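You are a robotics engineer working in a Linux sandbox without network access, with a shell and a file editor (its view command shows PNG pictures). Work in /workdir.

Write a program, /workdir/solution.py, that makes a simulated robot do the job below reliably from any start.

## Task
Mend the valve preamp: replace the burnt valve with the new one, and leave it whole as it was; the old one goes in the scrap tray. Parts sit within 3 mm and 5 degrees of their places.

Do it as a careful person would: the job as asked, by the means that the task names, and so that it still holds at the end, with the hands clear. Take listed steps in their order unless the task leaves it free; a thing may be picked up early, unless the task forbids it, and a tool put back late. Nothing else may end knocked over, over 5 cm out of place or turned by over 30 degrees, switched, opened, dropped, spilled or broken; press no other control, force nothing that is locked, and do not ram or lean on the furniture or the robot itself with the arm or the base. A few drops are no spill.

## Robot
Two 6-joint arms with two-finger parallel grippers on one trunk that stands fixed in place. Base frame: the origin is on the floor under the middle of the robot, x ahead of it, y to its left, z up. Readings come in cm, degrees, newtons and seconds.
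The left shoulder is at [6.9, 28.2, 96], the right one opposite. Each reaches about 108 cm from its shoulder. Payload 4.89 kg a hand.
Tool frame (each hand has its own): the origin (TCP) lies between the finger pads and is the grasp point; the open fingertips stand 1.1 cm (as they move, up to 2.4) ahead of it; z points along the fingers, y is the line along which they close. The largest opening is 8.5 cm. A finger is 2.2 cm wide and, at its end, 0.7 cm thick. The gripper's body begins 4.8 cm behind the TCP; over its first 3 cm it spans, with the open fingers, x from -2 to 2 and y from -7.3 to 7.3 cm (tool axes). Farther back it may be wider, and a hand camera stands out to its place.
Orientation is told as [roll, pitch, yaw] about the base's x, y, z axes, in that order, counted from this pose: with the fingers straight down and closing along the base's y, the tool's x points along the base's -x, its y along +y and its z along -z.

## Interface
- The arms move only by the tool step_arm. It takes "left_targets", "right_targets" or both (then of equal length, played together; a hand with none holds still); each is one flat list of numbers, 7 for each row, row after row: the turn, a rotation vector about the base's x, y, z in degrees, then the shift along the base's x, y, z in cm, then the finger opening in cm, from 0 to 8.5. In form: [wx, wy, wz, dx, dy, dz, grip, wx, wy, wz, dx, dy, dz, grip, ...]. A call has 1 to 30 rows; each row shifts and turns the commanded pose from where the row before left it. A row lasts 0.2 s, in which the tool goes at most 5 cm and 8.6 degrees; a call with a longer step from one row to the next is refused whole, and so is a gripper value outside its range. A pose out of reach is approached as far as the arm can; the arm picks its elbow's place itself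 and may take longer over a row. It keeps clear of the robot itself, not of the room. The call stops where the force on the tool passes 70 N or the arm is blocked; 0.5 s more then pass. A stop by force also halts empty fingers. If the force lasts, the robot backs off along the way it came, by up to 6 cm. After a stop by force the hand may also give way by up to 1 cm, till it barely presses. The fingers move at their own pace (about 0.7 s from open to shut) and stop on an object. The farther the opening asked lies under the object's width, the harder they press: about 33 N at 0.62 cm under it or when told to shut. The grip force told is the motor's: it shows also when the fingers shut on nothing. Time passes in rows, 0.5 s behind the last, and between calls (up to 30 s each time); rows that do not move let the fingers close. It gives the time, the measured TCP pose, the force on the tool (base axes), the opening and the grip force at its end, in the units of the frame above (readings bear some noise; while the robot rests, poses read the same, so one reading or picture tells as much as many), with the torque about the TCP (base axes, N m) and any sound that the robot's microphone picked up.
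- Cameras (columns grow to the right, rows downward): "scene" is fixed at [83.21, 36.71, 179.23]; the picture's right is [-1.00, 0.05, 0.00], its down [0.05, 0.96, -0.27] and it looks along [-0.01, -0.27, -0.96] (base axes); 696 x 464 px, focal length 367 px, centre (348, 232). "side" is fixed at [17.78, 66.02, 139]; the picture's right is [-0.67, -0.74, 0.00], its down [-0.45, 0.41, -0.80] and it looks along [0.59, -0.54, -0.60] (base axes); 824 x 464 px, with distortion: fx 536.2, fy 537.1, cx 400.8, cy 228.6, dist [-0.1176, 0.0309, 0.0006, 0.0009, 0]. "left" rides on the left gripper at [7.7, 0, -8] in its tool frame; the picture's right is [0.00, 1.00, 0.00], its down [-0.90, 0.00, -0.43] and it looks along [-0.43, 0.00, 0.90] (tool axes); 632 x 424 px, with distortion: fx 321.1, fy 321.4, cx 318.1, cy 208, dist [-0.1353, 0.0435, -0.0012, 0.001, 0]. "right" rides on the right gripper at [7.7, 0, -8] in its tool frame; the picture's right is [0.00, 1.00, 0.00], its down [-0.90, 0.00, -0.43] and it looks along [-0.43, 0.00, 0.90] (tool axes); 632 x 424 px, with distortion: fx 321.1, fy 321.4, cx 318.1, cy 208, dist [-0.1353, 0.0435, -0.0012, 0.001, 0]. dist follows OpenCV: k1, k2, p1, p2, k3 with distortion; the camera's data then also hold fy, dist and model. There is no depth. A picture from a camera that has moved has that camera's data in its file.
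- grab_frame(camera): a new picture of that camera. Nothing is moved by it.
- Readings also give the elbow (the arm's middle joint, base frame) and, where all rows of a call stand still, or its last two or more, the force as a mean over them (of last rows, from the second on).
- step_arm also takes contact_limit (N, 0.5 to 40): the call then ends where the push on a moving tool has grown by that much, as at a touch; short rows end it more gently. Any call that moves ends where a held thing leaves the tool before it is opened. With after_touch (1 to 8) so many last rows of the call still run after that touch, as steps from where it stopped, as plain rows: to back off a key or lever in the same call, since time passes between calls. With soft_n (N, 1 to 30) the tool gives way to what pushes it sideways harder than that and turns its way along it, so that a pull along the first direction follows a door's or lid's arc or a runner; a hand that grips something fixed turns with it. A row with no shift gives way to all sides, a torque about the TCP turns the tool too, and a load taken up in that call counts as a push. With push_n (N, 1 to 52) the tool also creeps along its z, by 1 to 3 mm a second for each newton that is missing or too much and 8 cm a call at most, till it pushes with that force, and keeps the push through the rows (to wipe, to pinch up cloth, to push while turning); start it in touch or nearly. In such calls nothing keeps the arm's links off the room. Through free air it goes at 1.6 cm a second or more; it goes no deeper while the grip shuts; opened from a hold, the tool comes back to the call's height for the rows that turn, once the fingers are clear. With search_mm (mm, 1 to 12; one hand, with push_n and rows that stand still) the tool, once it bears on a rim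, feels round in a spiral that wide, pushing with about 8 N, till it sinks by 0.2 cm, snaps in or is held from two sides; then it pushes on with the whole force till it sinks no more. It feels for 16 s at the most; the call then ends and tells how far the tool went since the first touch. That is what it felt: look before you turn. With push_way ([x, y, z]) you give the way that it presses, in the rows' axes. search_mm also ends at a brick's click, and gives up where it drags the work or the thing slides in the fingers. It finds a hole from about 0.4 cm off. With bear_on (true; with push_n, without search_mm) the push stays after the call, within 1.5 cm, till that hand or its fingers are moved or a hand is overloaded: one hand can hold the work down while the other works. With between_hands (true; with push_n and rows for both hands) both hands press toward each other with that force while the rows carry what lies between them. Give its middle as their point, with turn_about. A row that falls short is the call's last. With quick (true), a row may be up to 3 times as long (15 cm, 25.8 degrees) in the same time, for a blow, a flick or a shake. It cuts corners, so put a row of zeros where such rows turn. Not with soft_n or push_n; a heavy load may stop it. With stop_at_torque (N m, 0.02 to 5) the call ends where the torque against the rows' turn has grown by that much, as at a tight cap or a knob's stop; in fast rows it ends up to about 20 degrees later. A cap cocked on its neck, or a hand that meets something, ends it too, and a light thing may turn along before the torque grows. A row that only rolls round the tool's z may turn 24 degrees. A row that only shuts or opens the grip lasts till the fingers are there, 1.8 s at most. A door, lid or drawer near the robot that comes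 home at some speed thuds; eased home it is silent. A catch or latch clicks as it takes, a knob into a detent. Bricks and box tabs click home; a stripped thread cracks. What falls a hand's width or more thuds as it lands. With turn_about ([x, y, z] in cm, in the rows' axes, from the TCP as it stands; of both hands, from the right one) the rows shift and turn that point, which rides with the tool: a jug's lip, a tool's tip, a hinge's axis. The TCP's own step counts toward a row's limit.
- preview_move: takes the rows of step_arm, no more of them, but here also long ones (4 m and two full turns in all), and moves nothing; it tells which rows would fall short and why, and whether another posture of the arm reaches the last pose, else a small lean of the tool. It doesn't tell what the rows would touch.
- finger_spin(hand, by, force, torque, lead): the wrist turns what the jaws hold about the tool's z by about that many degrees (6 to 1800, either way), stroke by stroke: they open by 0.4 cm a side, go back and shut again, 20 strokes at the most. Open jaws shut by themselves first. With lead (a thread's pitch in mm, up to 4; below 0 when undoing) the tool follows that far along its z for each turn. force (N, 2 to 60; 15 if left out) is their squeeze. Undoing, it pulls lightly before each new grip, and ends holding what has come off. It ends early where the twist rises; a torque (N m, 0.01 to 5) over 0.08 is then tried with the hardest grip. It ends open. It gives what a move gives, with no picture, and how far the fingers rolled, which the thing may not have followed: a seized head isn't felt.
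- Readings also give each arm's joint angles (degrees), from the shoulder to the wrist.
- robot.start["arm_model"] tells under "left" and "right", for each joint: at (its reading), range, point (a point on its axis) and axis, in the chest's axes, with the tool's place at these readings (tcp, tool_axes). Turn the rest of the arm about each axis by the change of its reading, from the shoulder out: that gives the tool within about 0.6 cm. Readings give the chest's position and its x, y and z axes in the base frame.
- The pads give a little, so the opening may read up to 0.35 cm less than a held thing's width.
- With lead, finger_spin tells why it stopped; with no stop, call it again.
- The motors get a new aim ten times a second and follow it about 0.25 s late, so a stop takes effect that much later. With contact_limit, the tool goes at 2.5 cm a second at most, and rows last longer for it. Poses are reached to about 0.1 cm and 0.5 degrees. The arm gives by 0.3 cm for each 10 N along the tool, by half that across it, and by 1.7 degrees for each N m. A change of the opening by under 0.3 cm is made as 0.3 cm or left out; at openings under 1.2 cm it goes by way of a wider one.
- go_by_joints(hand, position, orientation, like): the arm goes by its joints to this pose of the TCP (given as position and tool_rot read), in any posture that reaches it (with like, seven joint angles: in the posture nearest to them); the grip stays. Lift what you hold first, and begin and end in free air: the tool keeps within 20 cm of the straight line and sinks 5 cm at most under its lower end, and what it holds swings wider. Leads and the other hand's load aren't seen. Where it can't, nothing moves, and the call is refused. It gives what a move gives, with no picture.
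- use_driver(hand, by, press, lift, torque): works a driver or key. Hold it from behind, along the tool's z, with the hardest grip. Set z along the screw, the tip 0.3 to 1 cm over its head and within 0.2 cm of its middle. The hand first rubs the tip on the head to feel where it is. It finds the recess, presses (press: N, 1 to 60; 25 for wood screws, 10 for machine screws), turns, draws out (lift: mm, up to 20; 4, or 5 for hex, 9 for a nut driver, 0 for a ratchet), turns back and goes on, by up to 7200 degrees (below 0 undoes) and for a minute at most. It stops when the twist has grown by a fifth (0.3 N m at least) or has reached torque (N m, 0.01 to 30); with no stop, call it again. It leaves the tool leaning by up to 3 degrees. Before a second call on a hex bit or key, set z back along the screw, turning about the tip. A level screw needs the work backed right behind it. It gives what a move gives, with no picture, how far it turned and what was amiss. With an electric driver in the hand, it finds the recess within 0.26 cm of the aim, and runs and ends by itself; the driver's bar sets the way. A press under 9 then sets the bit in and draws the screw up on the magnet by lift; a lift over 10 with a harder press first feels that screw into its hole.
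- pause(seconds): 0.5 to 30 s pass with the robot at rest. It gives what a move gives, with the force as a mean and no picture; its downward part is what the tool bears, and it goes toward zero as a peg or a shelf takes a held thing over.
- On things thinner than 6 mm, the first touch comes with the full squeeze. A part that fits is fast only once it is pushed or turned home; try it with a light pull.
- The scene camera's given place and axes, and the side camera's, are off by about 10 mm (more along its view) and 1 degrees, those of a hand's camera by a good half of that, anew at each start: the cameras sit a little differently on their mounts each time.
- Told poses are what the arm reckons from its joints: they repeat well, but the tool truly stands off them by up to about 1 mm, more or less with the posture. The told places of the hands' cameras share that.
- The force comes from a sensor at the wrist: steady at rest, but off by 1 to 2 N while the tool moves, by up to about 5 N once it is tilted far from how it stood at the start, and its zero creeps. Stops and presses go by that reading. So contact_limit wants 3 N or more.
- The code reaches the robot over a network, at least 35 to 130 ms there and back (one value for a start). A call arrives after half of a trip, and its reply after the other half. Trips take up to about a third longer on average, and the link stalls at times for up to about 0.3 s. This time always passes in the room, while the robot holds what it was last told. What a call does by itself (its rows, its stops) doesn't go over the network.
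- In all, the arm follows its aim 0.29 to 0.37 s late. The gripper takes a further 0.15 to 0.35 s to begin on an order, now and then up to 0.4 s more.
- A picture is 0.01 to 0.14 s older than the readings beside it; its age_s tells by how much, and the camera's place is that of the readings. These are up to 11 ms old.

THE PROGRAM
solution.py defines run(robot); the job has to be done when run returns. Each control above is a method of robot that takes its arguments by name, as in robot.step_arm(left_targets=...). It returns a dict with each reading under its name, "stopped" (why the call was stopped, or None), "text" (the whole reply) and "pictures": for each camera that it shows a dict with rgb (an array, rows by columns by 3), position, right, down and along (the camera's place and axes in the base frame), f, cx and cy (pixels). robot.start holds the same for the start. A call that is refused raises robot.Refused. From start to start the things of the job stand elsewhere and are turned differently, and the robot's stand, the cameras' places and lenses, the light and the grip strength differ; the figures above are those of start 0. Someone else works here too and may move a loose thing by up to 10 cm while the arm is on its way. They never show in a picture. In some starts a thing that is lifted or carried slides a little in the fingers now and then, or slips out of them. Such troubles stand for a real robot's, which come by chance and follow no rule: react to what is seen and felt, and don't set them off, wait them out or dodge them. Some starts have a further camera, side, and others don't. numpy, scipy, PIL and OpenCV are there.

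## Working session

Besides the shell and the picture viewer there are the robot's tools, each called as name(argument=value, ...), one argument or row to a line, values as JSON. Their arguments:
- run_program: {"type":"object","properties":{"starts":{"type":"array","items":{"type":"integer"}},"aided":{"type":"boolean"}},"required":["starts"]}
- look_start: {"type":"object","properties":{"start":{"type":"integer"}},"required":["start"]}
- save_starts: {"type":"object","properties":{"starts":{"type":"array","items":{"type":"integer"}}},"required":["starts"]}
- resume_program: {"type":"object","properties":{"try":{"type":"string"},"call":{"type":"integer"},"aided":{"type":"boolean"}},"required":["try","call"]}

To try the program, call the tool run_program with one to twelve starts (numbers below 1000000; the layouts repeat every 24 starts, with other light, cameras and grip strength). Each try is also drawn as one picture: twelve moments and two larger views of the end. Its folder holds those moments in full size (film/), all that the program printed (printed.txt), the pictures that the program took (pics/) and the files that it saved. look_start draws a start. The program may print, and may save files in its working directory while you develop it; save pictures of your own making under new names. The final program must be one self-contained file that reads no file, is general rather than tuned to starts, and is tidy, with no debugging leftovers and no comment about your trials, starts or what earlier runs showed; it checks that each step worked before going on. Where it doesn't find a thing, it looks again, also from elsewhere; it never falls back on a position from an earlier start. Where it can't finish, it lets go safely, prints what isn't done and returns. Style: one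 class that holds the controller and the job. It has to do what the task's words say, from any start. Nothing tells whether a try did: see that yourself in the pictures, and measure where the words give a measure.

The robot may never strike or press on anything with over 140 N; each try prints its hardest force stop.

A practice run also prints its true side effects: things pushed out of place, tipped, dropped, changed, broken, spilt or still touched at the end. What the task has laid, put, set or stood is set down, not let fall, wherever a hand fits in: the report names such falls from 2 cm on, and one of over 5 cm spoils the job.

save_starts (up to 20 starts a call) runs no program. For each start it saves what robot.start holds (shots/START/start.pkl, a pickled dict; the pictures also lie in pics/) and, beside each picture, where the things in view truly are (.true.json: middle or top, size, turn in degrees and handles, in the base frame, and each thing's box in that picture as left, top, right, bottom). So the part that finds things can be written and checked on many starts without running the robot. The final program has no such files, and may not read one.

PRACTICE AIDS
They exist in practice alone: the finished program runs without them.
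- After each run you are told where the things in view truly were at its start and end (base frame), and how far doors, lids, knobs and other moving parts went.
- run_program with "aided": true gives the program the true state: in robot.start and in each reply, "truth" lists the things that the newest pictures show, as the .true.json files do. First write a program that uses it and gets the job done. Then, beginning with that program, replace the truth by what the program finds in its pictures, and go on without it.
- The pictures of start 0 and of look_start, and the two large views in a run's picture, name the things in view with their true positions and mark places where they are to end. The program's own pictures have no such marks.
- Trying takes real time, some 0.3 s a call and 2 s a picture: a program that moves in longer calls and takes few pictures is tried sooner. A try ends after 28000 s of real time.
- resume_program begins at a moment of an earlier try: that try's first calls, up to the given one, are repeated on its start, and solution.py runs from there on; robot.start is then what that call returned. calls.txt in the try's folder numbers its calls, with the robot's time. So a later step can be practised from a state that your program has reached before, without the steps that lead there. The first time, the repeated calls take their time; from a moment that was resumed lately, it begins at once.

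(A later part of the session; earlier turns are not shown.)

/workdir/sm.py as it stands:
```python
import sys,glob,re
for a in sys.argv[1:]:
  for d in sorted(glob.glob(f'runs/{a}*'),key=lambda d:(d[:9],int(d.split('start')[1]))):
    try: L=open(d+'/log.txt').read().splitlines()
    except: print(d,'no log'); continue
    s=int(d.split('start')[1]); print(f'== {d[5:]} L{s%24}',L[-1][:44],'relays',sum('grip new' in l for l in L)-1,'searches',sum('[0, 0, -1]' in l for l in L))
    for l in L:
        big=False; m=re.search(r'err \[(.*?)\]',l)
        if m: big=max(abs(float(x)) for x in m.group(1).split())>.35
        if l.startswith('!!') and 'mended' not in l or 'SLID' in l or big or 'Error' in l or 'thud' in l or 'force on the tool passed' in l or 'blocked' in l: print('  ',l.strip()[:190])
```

run_program(
  starts=[63,73,78,79,80,81,82,83,84,85,86,87],
  aided=true,
)

```text
start 63: the program ran to its end; ended at 936 s after 484 calls; force stops 0; side effects: none; picture: runs/023_start63/film.png
truly, at the start (base frame, cm): clear valve middle [82.0, 13.8, 79.0], turned -90.0 degrees; clear valve middle [82.0, 9.0, 79.0], turned -90.0 degrees; new valve middle [74.6, 11.2, 72.0], turned 34.0 degrees; valve shield middle [82.0, 13.8, 79.1], turned -90.0 degrees; valve shield middle [82.0, 9.0, 79.1], turned -90.0 degrees; valve shield middle [82.0, 4.2, 79.1], turned -90.0 degrees; valve cage middle [82.0, 9.0, 79.7], turned -90.0 degrees; burnt valve middle [82.0, 4.2, 79.0], turned -90.0 degrees; scrap tray top [77.0, -12.5, 71.4], turned -90.0 degrees; leaflet middle [81.7, 42.0, 80.4], turned -70.0 degrees; scrap tray middle [77.0, -12.5, 72.3], turned -90.0 degrees
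truly, at the end (base frame, cm): clear valve middle [82.0, 13.8, 79.0], turned -90.0 degrees; clear valve middle [82.0, 9.0, 79.0], turned -90.0 degrees; new valve middle [82.0, 4.2, 79.0], turned 71.0 degrees; valve shield middle [82.0, 13.8, 79.1], turned -90.0 degrees; valve shield middle [82.0, 9.0, 79.1], turned -90.0 degrees; valve shield middle [82.0, 4.2, 79.1], turned -94.0 degrees; valve cage middle [82.0, 7.7, 79.7], turned -90.0 degrees; burnt valve middle [77.0, -12.7, 72.4], turned -15.0 degrees; scrap tray top [77.0, -12.5, 71.4], turned -90.0 degrees; leaflet middle [81.7, 42.0, 80.4], turned -70.0 degrees
truly, parts that move: test button slides from 0 (shut) to 2 (open) mm: -0 at the start, -0 to -0 on the way, -0 at the end; ctrl key slides from 0 (shut) to 2 (open) mm: -0 at the start, -0 to -0 on the way, -0 at the end; fn key slides from 0 (shut) to 2 (open) mm: -0 at the start, -0 to -0 on the way, -0 at the end; low c piano key turns from 0 (shut) to 4 (open) degrees: -0 at the start, -0 to -0 on the way, -0 at the end
new valve: the fingers did not get round it
cage: it does not snap home
cage: it does not snap home
cage: it does not snap home
cage: it does not snap home
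cage: it does not snap home
cage: it does not snap home
cage: it does not snap home
cage: it does not snap home
Stopped, because the cage could not be moved to its place. Not done: put the cage back.

start 73: the program ran to its end; ended at 526 s after 258 calls; force stops 0; side effects: none; picture: runs/023_start73/film.png
truly, at the start (base frame, cm): clear valve middle [87.0, 13.8, 79.0], turned -90.0 degrees; clear valve middle [87.0, 9.0, 79.0], turned -90.0 degrees; new valve middle [92.7, -10.3, 72.0], turned -54.0 degrees; valve shield middle [87.0, 13.8, 79.1], turned -90.0 degrees; valve shield middle [87.0, 9.0, 79.1], turned -90.0 degrees; valve shield middle [87.0, 4.2, 79.1], turned -90.0 degrees; valve cage middle [87.0, 9.0, 79.7], turned -90.0 degrees; burnt valve middle [87.0, 4.2, 79.0], turned -90.0 degrees; scrap tray top [82.0, -12.5, 71.4], turned -90.0 degrees; scrap tray middle [82.0, -12.5, 72.3], turned -90.0 degrees
truly, at the end (base frame, cm): clear valve middle [87.0, 13.8, 79.0], turned -90.0 degrees; clear valve middle [87.0, 9.0, 79.0], turned -90.0 degrees; new valve middle [87.0, 4.2, 79.0], turned -151.0 degrees; valve shield middle [87.0, 13.8, 79.1], turned -90.0 degrees; valve shield middle [87.0, 9.0, 79.1], turned -90.0 degrees; valve shield middle [87.0, 4.2, 79.1], turned -76.0 degrees; valve cage middle [87.0, 9.0, 79.7], turned -90.0 degrees; burnt valve middle [82.0, -12.6, 72.4], turned -151.0 degrees; scrap tray top [82.0, -12.5, 71.4], turned -90.0 degrees
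truly, parts that move: test button slides from 0 (shut) to 2 (open) mm: -0 at the start, -0 to -0 on the way, -0 at the end
The preamp is mended.

start 78: the program ran to its end; ended at 550 s after 259 calls; force stops 0; side effects: none; picture: runs/023_start78/film.png
truly, at the start (base frame, cm): clear valve middle [77.0, 8.8, 79.0], turned -90.0 degrees; clear valve middle [77.0, 4.0, 79.0], turned -90.0 degrees; new valve middle [78.0, -26.3, 72.0], turned -148.0 degrees; valve shield middle [77.0, 8.8, 79.1], turned -90.0 degrees; valve shield middle [77.0, 4.0, 79.1], turned -90.0 degrees; valve shield middle [77.0, -0.8, 79.1], turned -90.0 degrees; valve cage middle [77.0, 4.0, 79.7], turned -90.0 degrees; burnt valve middle [77.0, -0.8, 79.0], turned -90.0 degrees; scrap tray top [70.9, -21.2, 71.4], turned -95.0 degrees; leaflet middle [77.8, 39.8, 80.4], turned -71.0 degrees; scrap tray middle [70.9, -21.2, 72.3], turned -95.0 degrees; valve preamp middle [80.0, 4.0, 75.9], turned -90.0 degrees; valve holder middle [83.5, -15.5, 71.7], turned -90.0 degrees; plain spare plug middle [95.7, 27.3, 71.4], turned -96.0 degrees; plain spare plug middle [96.2, 15.1, 71.4], turned -87.0 degrees; banded spare plug middle [98.9, 21.8, 71.4], turned -80.0 degrees
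truly, at the end (base frame, cm): clear valve middle [77.0, 8.8, 79.0], turned -90.0 degrees; clear valve middle [77.0, 4.0, 79.0], turned -90.0 degrees; new valve middle [77.0, -0.8, 79.0], turned -156.0 degrees; valve shield middle [77.0, 8.8, 79.1], turned -90.0 degrees; valve shield middle [77.0, 4.0, 79.1], turned -90.0 degrees; valve shield middle [77.0, -0.8, 79.1], turned -83.0 degrees; valve cage middle [77.0, 4.0, 79.7], turned -90.0 degrees; burnt valve middle [70.8, -21.3, 72.4], turned -19.0 degrees; scrap tray top [70.9, -21.2, 71.4], turned -95.0 degrees; leaflet middle [77.8, 39.8, 80.4], turned -71.0 degrees
truly, parts that move: test button slides from 0 (shut) to 2 (open) mm: -0 at the start, -0 to -0 on the way, -0 at the end; ctrl key slides from 0 (shut) to 2 (open) mm: -0 at the start, -0 to -0 on the way, -0 at the end; shift key slides from 0 (shut) to 2 (open) mm: -0 at the start, -0 to -0 on the way, -0 at the end; fn key slides from 0 (shut) to 2 (open) mm: -0 at the start, -0 to -0 on the way, -0 at the end; caps key slides from 0 (shut) to 2 (open) mm: -0 at the start, -0 to -0 on the way, -0 at the end; tab key slides from 0 (shut) to 2 (open) mm: -0 at the start, -0 to -0 on the way, -0 at the end; alt key slides from 0 (shut) to 2 (open) mm: -0 at the start, -0 to -0 on the way, -0 at the end; low c piano key turns from 0 (shut) to 4 (open) degrees: -0 at the start, -0 to -0 on the way, -0 at the end
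The preamp is mended.

start 79: the program ran to its end; ended at 528 s after 232 calls; force stops 0; side effects: none; picture: runs/023_start79/film.png
truly, at the start (base frame, cm): clear valve middle [77.0, 13.8, 79.0], turned -90.0 degrees; new valve middle [91.2, -8.0, 72.0], turned 107.0 degrees; valve shield middle [77.0, 13.8, 79.1], turned -90.0 degrees; valve shield middle [77.0, 9.0, 79.1], turned -90.0 degrees; valve shield middle [77.0, 4.2, 79.1], turned -90.0 degrees; valve cage middle [77.0, 9.0, 79.7], turned -90.0 degrees; burnt valve middle [77.0, 4.2, 79.0], turned -90.0 degrees; scrap tray top [72.0, -12.5, 71.4], turned -90.0 degrees; scrap tray middle [72.0, -12.5, 72.3], turned -90.0 degrees; leaflet middle [76.8, 45.0, 80.4], turned -70.0 degrees; valve holder middle [83.5, -10.5, 71.7], turned -90.0 degrees
truly, at the end (base frame, cm): clear valve middle [77.0, 13.8, 79.0], turned -90.0 degrees; clear valve middle [77.0, 9.0, 79.0], turned -90.0 degrees; new valve middle [77.0, 4.2, 79.0], turned -138.0 degrees; valve shield middle [77.0, 13.8, 79.1], turned -90.0 degrees; valve shield middle [77.0, 9.0, 79.1], turned -90.0 degrees; valve shield middle [77.0, 4.2, 79.1], turned -90.0 degrees; valve cage middle [77.0, 9.0, 79.7], turned -90.0 degrees; burnt valve middle [72.1, -12.6, 72.4], turned -15.0 degrees; scrap tray top [72.0, -12.5, 71.4], turned -90.0 degrees; leaflet middle [76.8, 45.0, 80.4], turned -70.0 degrees
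truly, parts that move: test button slides from 0 (shut) to 2 (open) mm: -0 at the start, -0 to -0 on the way, -0 at the end; ctrl key slides from 0 (shut) to 2 (open) mm: -0 at the start, -0 to -0 on the way, -0 at the end; low c piano key turns from 0 (shut) to 4 (open) degrees: -0 at the start, -0 to -0 on the way, -0 at the end; fn key slides from 0 (shut) to 2 (open) mm: -0 at the start, -0 to -0 on the way, -0 at the end
The preamp is mended.

start 80: the program ran to its end; ended at 528 s after 256 calls; force stops 0; side effects: none; picture: runs/023_start80/film.png
truly, at the start (base frame, cm): clear valve middle [87.0, 18.8, 79.0], turned -90.0 degrees; clear valve middle [87.0, 14.0, 79.0], turned -90.0 degrees; new valve middle [87.3, -13.1, 72.0], turned -142.0 degrees; valve shield middle [87.0, 18.8, 79.1], turned -90.0 degrees; valve shield middle [87.0, 14.0, 79.1], turned -90.0 degrees; valve shield middle [87.0, 9.2, 79.1], turned -90.0 degrees; valve cage middle [87.0, 14.0, 79.7], turned -90.0 degrees; burnt valve middle [87.0, 9.2, 79.0], turned -90.0 degrees; scrap tray top [80.4, -7.7, 71.4], turned -94.0 degrees; leaflet middle [86.9, 48.9, 80.4], turned -69.0 degrees
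truly, at the end (base frame, cm): clear valve middle [87.0, 18.8, 79.0], turned -90.0 degrees; clear valve middle [87.0, 14.0, 79.0], turned -90.0 degrees; new valve middle [87.0, 9.2, 79.0], turned -137.0 degrees; valve shield middle [87.0, 18.8, 79.1], turned -90.0 degrees; valve shield middle [87.0, 14.0, 79.1], turned -90.0 degrees; valve shield middle [87.0, 9.2, 79.1], turned -84.0 degrees; valve cage middle [87.0, 14.0, 79.7], turned -90.0 degrees; burnt valve middle [80.4, -7.8, 72.4], turned -4.0 degrees; scrap tray top [80.4, -7.7, 71.4], turned -94.0 degrees
truly, parts that move: test button slides from 0 (shut) to 2 (open) mm: -0 at the start, -0 to -0 on the way, -0 at the end; ctrl key slides from 0 (shut) to 2 (open) mm: -0 at the start, -0 to -0 on the way, -0 at the end; low c piano key turns from 0 (shut) to 4 (open) degrees: -0 at the start, -0 to -0 on the way, -0 at the end; fn key slides from 0 (shut) to 2 (open) mm: -0 at the start, -0 to -0 on the way, -0 at the end
The preamp is mended.

start 81: the program ran to its end; ended at 554 s after 256 calls; force stops 0; side effects: none; picture: runs/023_start81/film.png
truly, at the start (base frame, cm): new valve middle [95.0, -11.6, 72.4], turned 37.0 degrees; valve shield middle [82.0, 8.8, 79.1], turned -90.0 degrees; valve shield middle [82.0, 4.0, 79.1], turned -90.0 degrees; valve shield middle [82.0, -0.8, 79.1], turned -90.0 degrees; valve cage middle [82.0, 4.0, 79.7], turned -90.0 degrees; scrap tray top [77.0, -17.5, 71.4], turned -90.0 degrees; scrap tray middle [77.0, -17.5, 72.3], turned -90.0 degrees; leaflet middle [81.2, 38.4, 80.4], turned -70.0 degrees
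truly, at the end (base frame, cm): clear valve middle [82.0, 8.8, 79.0], turned -90.0 degrees; clear valve middle [82.0, 4.0, 79.0], turned -90.0 degrees; new valve middle [82.0, -0.8, 79.0], turned -150.0 degrees; valve shield middle [82.0, 8.8, 79.1], turned -90.0 degrees; valve shield middle [82.0, 4.0, 79.1], turned -90.0 degrees; valve shield middle [82.0, -0.8, 79.1], turned -90.0 degrees; valve cage middle [82.0, 4.0, 79.7], turned -90.0 degrees; burnt valve middle [76.8, -17.6, 72.4], turned -14.0 degrees; scrap tray top [77.0, -17.5, 71.4], turned -90.0 degrees; leaflet middle [81.2, 38.4, 80.4], turned -70.0 degrees
truly, parts that move: test button slides from 0 (shut) to 2 (open) mm: -0 at the start, -0 to -0 on the way, -0 at the end; ctrl key slides from 0 (shut) to 2 (open) mm: -0 at the start, -0 to -0 on the way, -0 at the end; shift key slides from 0 (shut) to 2 (open) mm: -0 at the start, -0 to -0 on the way, -0 at the end; fn key slides from 0 (shut) to 2 (open) mm: -0 at the start, -0 to -0 on the way, -0 at the end
The preamp is mended.

start 82: the program ran to its end; ended at 539 s after 258 calls; force stops 0; side effects: none; picture: runs/023_start82/film.png
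truly, at the start (base frame, cm): clear valve middle [87.0, 8.8, 79.0], turned -90.0 degrees; clear valve middle [87.0, 4.0, 79.0], turned -90.0 degrees; new valve middle [95.8, -24.9, 72.0], turned -53.0 degrees; valve shield middle [87.0, 8.8, 79.1], turned -90.0 degrees; valve shield middle [87.0, 4.0, 79.1], turned -90.0 degrees; valve shield middle [87.0, -0.8, 79.1], turned -90.0 degrees; valve cage middle [87.0, 4.0, 79.7], turned -90.0 degrees; burnt valve middle [87.0, -0.8, 79.0], turned -90.0 degrees; scrap tray top [82.0, -17.5, 71.4], turned -90.0 degrees
truly, at the end (base frame, cm): clear valve middle [87.0, 8.8, 79.0], turned -90.0 degrees; clear valve middle [87.0, 4.0, 79.0], turned -90.0 degrees; new valve middle [87.0, -0.8, 79.0], turned -132.0 degrees; valve shield middle [87.0, 8.8, 79.1], turned -90.0 degrees; valve shield middle [87.0, 4.0, 79.1], turned -90.0 degrees; valve shield middle [87.0, -0.8, 79.1], turned -90.0 degrees; valve cage middle [87.0, 4.0, 79.7], turned -90.0 degrees; burnt valve middle [81.9, -17.4, 72.4], turned -15.0 degrees; scrap tray top [82.0, -17.5, 71.4], turned -90.0 degrees
truly, parts that move: test button slides from 0 (shut) to 2 (open) mm: -0 at the start, -0 to -0 on the way, -0 at the end
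The preamp is mended.

start 83: the program ran to its end; ended at 500 s after 252 calls; force stops 0; side effects: none; picture: runs/023_start83/film.png
truly, at the start (base frame, cm): clear valve middle [87.0, 18.8, 79.0], turned -90.0 degrees; clear valve middle [87.0, 14.0, 79.0], turned -90.0 degrees; new valve middle [91.7, -10.9, 72.0], turned 74.0 degrees; valve shield middle [87.0, 18.8, 79.1], turned -90.0 degrees; valve shield middle [87.0, 14.0, 79.1], turned -90.0 degrees; valve shield middle [87.0, 9.2, 79.1], turned -90.0 degrees; valve cage middle [87.0, 14.0, 79.7], turned -90.0 degrees; burnt valve middle [87.0, 9.2, 79.0], turned -90.0 degrees; scrap tray top [82.0, -7.5, 71.4], turned -90.0 degrees; leaflet middle [88.6, 50.0, 80.4], turned -78.0 degrees; scrap tray middle [82.0, -7.5, 72.3], turned -90.0 degrees; valve preamp middle [90.0, 14.0, 75.9], turned -90.0 degrees
truly, at the end (base frame, cm): clear valve middle [87.0, 18.8, 79.0], turned -90.0 degrees; clear valve middle [87.0, 14.0, 79.0], turned -90.0 degrees; new valve middle [87.0, 9.2, 79.0], turned 174.0 degrees; valve shield middle [87.0, 18.8, 79.1], turned -90.0 degrees; valve shield middle [87.0, 14.0, 79.1], turned -90.0 degrees; valve shield middle [87.0, 9.2, 79.1], turned -90.0 degrees; valve cage middle [87.0, 14.0, 79.7], turned -90.0 degrees; burnt valve middle [82.0, -7.5, 72.4], turned -150.0 degrees; scrap tray top [82.0, -7.5, 71.4], turned -90.0 degrees
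truly, parts that move: test button slides from 0 (shut) to 2 (open) mm: -0 at the start, -0 to -0 on the way, -0 at the end; ctrl key slides from 0 (shut) to 2 (open) mm: -0 at the start, -0 to -0 on the way, -0 at the end; low c piano key turns from 0 (shut) to 4 (open) degrees: -0 at the start, -0 to -0 on the way, -0 at the end
The preamp is mended.

start 84: the program ran to its end; ended at 769 s after 355 calls; force stops 0; side effects: none; picture: runs/023_start84/film.png
truly, at the start (base frame, cm): clear valve middle [87.0, 8.8, 79.0], turned -90.0 degrees; clear valve middle [87.0, 4.0, 79.0], turned -90.0 degrees; new valve middle [79.3, 8.5, 72.0], turned -108.0 degrees; valve shield middle [87.0, 8.8, 79.1], turned -90.0 degrees; valve shield middle [87.0, 4.0, 79.1], turned -90.0 degrees; valve shield middle [87.0, -0.8, 79.1], turned -90.0 degrees; valve cage middle [87.0, 4.0, 79.7], turned -90.0 degrees; burnt valve middle [87.0, -0.8, 79.0], turned -90.0 degrees; scrap tray top [82.0, -17.5, 71.4], turned -90.0 degrees; scrap tray middle [82.0, -17.5, 72.3], turned -90.0 degrees; leaflet middle [86.2, 40.7, 80.4], turned -69.0 degrees
truly, at the end (base frame, cm): clear valve middle [87.0, 8.8, 79.0], turned -90.0 degrees; clear valve middle [87.0, 4.0, 79.0], turned -90.0 degrees; new valve middle [87.0, -0.8, 79.0], turned -153.0 degrees; valve shield middle [87.0, 8.8, 79.1], turned -90.0 degrees; valve shield middle [87.0, 4.0, 79.1], turned -90.0 degrees; valve shield middle [87.0, -0.8, 79.1], turned -97.0 degrees; valve cage middle [87.0, 4.0, 79.7], turned -90.0 degrees; burnt valve middle [81.8, -17.4, 72.4], turned -14.0 degrees; scrap tray top [82.0, -17.5, 71.4], turned -90.0 degrees
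truly, parts that move: test button slides from 0 (shut) to 2 (open) mm: -0 at the start, -0 to -0 on the way, -0 at the end; low c piano key turns from 0 (shut) to 4 (open) degrees: -0 at the start, -0 to -0 on the way, -0 at the end; low c sharp piano key turns from 0 (shut) to 4 (open) degrees: -0 at the start, -0 to -0 on the way, -0 at the end; low d piano key turns from 0 (shut) to 4 (open) degrees: -0 at the start, -0 to -0 on the way, -0 at the end; ctrl key slides from 0 (shut) to 2 (open) mm: -0 at the start, -0 to -0 on the way, -0 at the end; shift key slides from 0 (shut) to 2 (open) mm: -0 at the start, -0 to -0 on the way, -0 at the end
cage: it does not snap home
cage: it does not snap home
cage: it does not snap home
cage: it does not snap home
The preamp is mended.

start 85: the program ran to its end; ended at 536 s after 255 calls; force stops 0; side effects: none; picture: runs/023_start85/film.png
truly, at the start (base frame, cm): clear valve middle [77.0, 23.8, 79.0], turned -90.0 degrees; new valve middle [70.1, 10.1, 72.0], turned -19.0 degrees; valve shield middle [77.0, 23.8, 79.1], turned -90.0 degrees; valve shield middle [77.0, 19.0, 79.1], turned -90.0 degrees; valve shield middle [77.0, 14.2, 79.1], turned -90.0 degrees; valve cage middle [77.0, 19.0, 79.7], turned -90.0 degrees; burnt valve middle [77.0, 14.2, 79.0], turned -90.0 degrees; scrap tray top [72.0, -2.5, 71.4], turned -90.0 degrees; scrap tray middle [72.0, -2.5, 72.3], turned -90.0 degrees; leaflet middle [81.7, 51.9, 80.4], turned -90.0 degrees
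truly, at the end (base frame, cm): clear valve middle [77.0, 23.8, 79.0], turned -90.0 degrees; clear valve middle [77.0, 19.0, 79.0], turned -90.0 degrees; new valve middle [77.0, 14.2, 79.0], turned 174.0 degrees; valve shield middle [77.0, 23.8, 79.1], turned -90.0 degrees; valve shield middle [77.0, 19.0, 79.1], turned -90.0 degrees; valve shield middle [77.0, 14.2, 79.1], turned -84.0 degrees; valve cage middle [77.0, 19.0, 79.7], turned -90.0 degrees; burnt valve middle [71.9, -2.6, 72.4], turned -30.0 degrees; scrap tray top [72.0, -2.5, 71.4], turned -90.0 degrees; leaflet middle [81.7, 51.9, 80.4], turned -90.0 degrees
truly, parts that move: test button slides from 0 (shut) to 2 (open) mm: -0 at the start, -0 to -0 on the way, -0 at the end; low c piano key turns from 0 (shut) to 4 (open) degrees: -0 at the start, -0 to -0 on the way, -0 at the end; low d piano key turns from 0 (shut) to 4 (open) degrees: -0 at the start, -0 to -0 on the way, -0 at the end
The preamp is mended.

start 86: the program ran to its end; ended at 548 s after 263 calls; force stops 0; side effects: none; picture: runs/023_start86/film.png
truly, at the start (base frame, cm): clear valve middle [82.0, 13.8, 79.0], turned -90.0 degrees; clear valve middle [82.0, 9.0, 79.0], turned -90.0 degrees; new valve middle [91.7, -16.7, 72.1], turned -123.0 degrees; valve shield middle [82.0, 13.8, 79.1], turned -90.0 degrees; valve shield middle [82.0, 9.0, 79.1], turned -90.0 degrees; valve shield middle [82.0, 4.2, 79.1], turned -90.0 degrees; valve cage middle [82.0, 9.0, 79.7], turned -90.0 degrees; burnt valve middle [82.0, 4.2, 79.0], turned -90.0 degrees; scrap tray top [77.0, -12.5, 71.4], turned -90.0 degrees; scrap tray middle [77.0, -12.5, 72.3], turned -90.0 degrees
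truly, at the end (base frame, cm): clear valve middle [82.0, 13.8, 79.0], turned -90.0 degrees; clear valve middle [82.0, 9.0, 79.0], turned -90.0 degrees; new valve middle [82.0, 4.2, 79.0], turned -69.0 degrees; valve shield middle [82.0, 13.8, 79.1], turned -90.0 degrees; valve shield middle [82.0, 9.0, 79.1], turned -90.0 degrees; valve shield middle [82.0, 4.2, 79.1], turned -83.0 degrees; valve cage middle [82.0, 9.0, 79.7], turned -90.0 degrees; burnt valve middle [77.0, -12.6, 72.4], turned -15.0 degrees; scrap tray top [77.0, -12.5, 71.4], turned -90.0 degrees; leaflet middle [81.0, 43.2, 80.4], turned -68.0 degrees
truly, parts that move: test button slides from 0 (shut) to 2 (open) mm: -0 at the start, -0 to -0 on the way, -0 at the end; ctrl key slides from 0 (shut) to 2 (open) mm: -0 at the start, -0 to -0 on the way, -0 at the end; low c piano key turns from 0 (shut) to 4 (open) degrees: -0 at the start, -0 to -0 on the way, -0 at the end
The preamp is mended.

start 87: the program ran to its end; ended at 557 s after 261 calls; force stops 0; side effects: none; picture: runs/023_start87/film.png
truly, at the start (base frame, cm): clear valve middle [82.0, 13.8, 79.0], turned -90.0 degrees; clear valve middle [82.0, 9.0, 79.0], turned -90.0 degrees; new valve middle [74.6, 11.2, 72.0], turned 34.0 degrees; valve shield middle [82.0, 13.8, 79.1], turned -90.0 degrees; valve shield middle [82.0, 9.0, 79.1], turned -90.0 degrees; valve shield middle [82.0, 4.2, 79.1], turned -90.0 degrees; valve cage middle [82.0, 9.0, 79.7], turned -90.0 degrees; burnt valve middle [82.0, 4.2, 79.0], turned -90.0 degrees; scrap tray top [77.0, -12.5, 71.4], turned -90.0 degrees; scrap tray middle [77.0, -12.5, 72.3], turned -90.0 degrees; leaflet middle [81.7, 42.0, 80.4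], turned -70.0 degrees; valve holder middle [88.5, -10.5, 71.7], turned -90.0 degrees; felt cleaning block middle [101.0, -20.0, 72.6], turned -78.0 degrees; valve preamp middle [85.0, 9.0, 75.9], turned -90.0 degrees
truly, at the end (base frame, cm): clear valve middle [82.0, 13.8, 79.0], turned -90.0 degrees; clear valve middle [82.0, 9.0, 79.0], turned -90.0 degrees; new valve middle [82.0, 4.2, 79.0], turned -88.0 degrees; valve shield middle [82.0, 13.8, 79.1], turned -90.0 degrees; valve shield middle [82.0, 9.0, 79.1], turned -90.0 degrees; valve shield middle [82.0, 4.2, 79.1], turned -85.0 degrees; valve cage middle [82.0, 9.0, 79.7], turned -90.0 degrees; burnt valve middle [77.0, -12.5, 72.4], turned -15.0 degrees; scrap tray top [77.0, -12.5, 71.4], turned -90.0 degrees; leaflet middle [81.7, 42.0, 80.4], turned -70.0 degrees
truly, parts that move: test button slides from 0 (shut) to 2 (open) mm: -0 at the start, -0 to -0 on the way, -0 at the end; ctrl key slides from 0 (shut) to 2 (open) mm: -0 at the start, -0 to -0 on the way, -0 at the end; fn key slides from 0 (shut) to 2 (open) mm: -0 at the start, -0 to -0 on the way, -0 at the end; low c piano key turns from 0 (shut) to 4 (open) degrees: -0 at the start, -0 to -0 on the way, -0 at the end
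new valve: the fingers did not get round it
The preamp is mended.
```

```bash
cd /workdir && python3 sm.py 023 | cut -c1-170; for s in 73 78 80 85 86; do echo == $s; awk '/grip shield/{f=1} /grip (burnt|cage)/{f=0} f' runs/023_start$s/log.txt | grep -E "w 2\.[89]|press" | cut -c1-110 | awk '{print $1,$3,$9}' | tr '\n' ';'; echo; done
```

```text
== 023_start63 L15 end t 936.2 calls 484 MB 306 relays 2 searches 2
   !! new valve: the fingers did not get round it
   measure new valve v32 0.22 True [76.08  2.72 74.  ] err [ 2.08 -0.08  1.9 ] tilt 12/90
   measure new valve v32 0.30 True [75.64  2.71 71.9 ] err [ 1.64 -0.09 -0.2 ] tilt 107/90
   !! cage: it does not snap home
   confirm cage v40 0.43 [0.12 0.45 0.  ] err [ 0.04  0.53 -0.05] tilt 0/4
   hold cage v41 0.43 0.12 0.12  err [ 0.05  0.5  -0.1 ] tilt 0/4
   !! cage: it does not snap home
   confirm cage v42 0.39 [0.09 0.34 0.  ] err [0.07 0.89 0.12] tilt 0/4
   hold cage v43 0.39 0.11 0.11  err [0.07 0.93 0.1 ] tilt 0/4
   !! cage: it does not snap home
   confirm cage v44 0.41 [ 0.1  -0.28  0.  ] err [0.02 0.7  0.16] tilt 0/4
   hold cage v45 0.41 0.11 0.19  err [0.03 0.61 0.62] tilt 0/5
   !! cage: it does not snap home
   confirm cage v46 0.41 [-0.01  0.22  0.  ] err [0.03 0.93 0.14] tilt 0/4
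   hold cage v47 0.41 0.11 0.13  err [-0.01  0.9   0.24] tilt 0/4
   !! cage: it does not snap home
   confirm cage v48 0.56 [ 0.11 -0.48  0.  ] err [0.1  0.93 0.05] tilt 0/0
   hold cage v49 0.56 0.18 0.18  err [0.04 0.89 0.17] tilt 0/0
   !! cage: it does not snap home
   confirm cage v50 0.53 [0.03 0.04 0.  ] err [0.03 1.01 0.05] tilt 0/0
   hold cage v51 0.53 0.13 0.13  err [0.09 1.02 0.05] tilt 0/0
   !! cage: it does not snap home
   confirm cage v52 0.52 [-0.08 -0.06  0.  ] err [0.04 0.99 0.05] tilt 0/0
   hold cage v53 0.52 0.13 0.13  err [-0.    0.96  0.  ] tilt 0/0
   !! cage: it does not snap home
   !! Stopped, because the cage could not be moved to its place. Not done: put the cage back.
== 023_start73 L1 end t 526.4 calls 258 MB 300 relays 2 searches 2
== 023_start78 L6 end t 550.3 calls 259 MB 316 relays 2 searches 0
   hold cage v19 0.43 0.12 0.25 SLID [0.  0.  0.7] 0 err [-0.01  0.02 -0.03] tilt 0/0
   hold cage v20 0.25 0.14 0.31 SLID [-0.   0.   0.6] 0 err [ 0.01 -0.03 -0.01] tilt 0/0
== 023_start79 L7 end t 527.5 calls 232 MB 304 relays 1 searches 2
== 023_start80 L8 end t 528.3 calls 256 MB 301 relays 2 searches 2
   hold shield v23 0.58 0.33 0.34  err [ 0.36 -0.15  0.05] tilt 0/0
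== 023_start81 L9 end t 554.0 calls 256 MB 298 relays 1 searches 2
== 023_start82 L10 end t 538.5 calls 258 MB 301 relays 2 searches 0
== 023_start83 L11 end t 499.6 calls 252 MB 305 relays 2 searches 0
   hold cage v19 0.45 0.11 0.3 SLID [0.  0.  0.7] 0 err [-0.07 -0.07  0.03] tilt 0/0
== 023_start84 L12 end t 769.3 calls 355 MB 307 relays 1 searches 4
   !! cage: it does not snap home
   !! cage: it does not snap home
   confirm cage v37 0.42 [-0.38 -0.4   0.  ] err [-0.22 -0.4   0.11] tilt 0/4
   !! cage: it does not snap home
   confirm cage v39 0.41 [-0.24  0.49  0.  ] err [-0.15  0.73  0.05] tilt 0/4
   hold cage v40 0.41 0.12 0.14  err [-0.1   0.72  0.03] tilt 0/4
   !! cage: it does not snap home
   confirm cage v41 0.41 [0.09 0.01 0.  ] err [-0.1   0.8   0.12] tilt 0/4
   hold cage v42 0.41 0.13 0.17  err [-0.16  0.88  0.18] tilt 0/4
   hold cage v43 0.17 0.12 0.15  err [-0.15  0.85  0.17] tilt 0/4
== 023_start85 L13 end t 535.8 calls 255 MB 306 relays 2 searches 2
== 023_start86 L14 end t 548.0 calls 263 MB 308 relays 2 searches 2
   hold cage v19 0.37 0.11 0.33 SLID [-0.   -0.12  1.28] 0 err [ 0.19 -0.05 -0.12] tilt 0/1
   hold new valve v33 0.56 0.45 0.45  err [ 0.04  0.01 -0.37] tilt 0/0
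== 023_start87 L15 end t 557.1 calls 261 MB 298 relays 2 searches 1
   !! new valve: the fingers did not get round it
   measure new valve v32 0.24 True [73.06 13.57 74.1 ] err [ 1.86 -1.33  2.1 ] tilt 12/90
== 73
#95 r 29.5];#96 r 29.5];#102 r 30.2];#103 r 30.2];#196 r 30.0];#206 r 45.0];#207 r 45.0];#208 r 45.0];#209 r 43.7];#210 r 43.7];press 4.34 ;
== 78
#97 l -37.4];#98 l -37.5];#104 l -7.8];#105 l -7.8];#200 l -7.7];#210 l -29.9];#211 l -29.9];#212 l -29.9];press -0.92 ;
== 80
#91 l -37.6];#92 l -37.6];#98 l -14.7];#99 l -14.7];#196 l -15.0];#206 l -29.8];#207 l -29.8];#208 l -30.8];#209 l -30.8];press 8.97 ;
== 85
#92 l -37.5];#93 l -37.5];#99 l -0.4];#100 l -0.4];#198 l 0.1];#208 l -30.2];#209 l -30.2];#210 l -30.1];#211 l -30.1];press 14.04 ;
== 86
#94 l -37.6];#95 l -37.6];#101 l -15.2];#102 l -15.2];#202 l -15.1];#212 l -30.2];#213 l -30.2];#214 l -30.2];#215 l -30.2];press 4.09 ;
```

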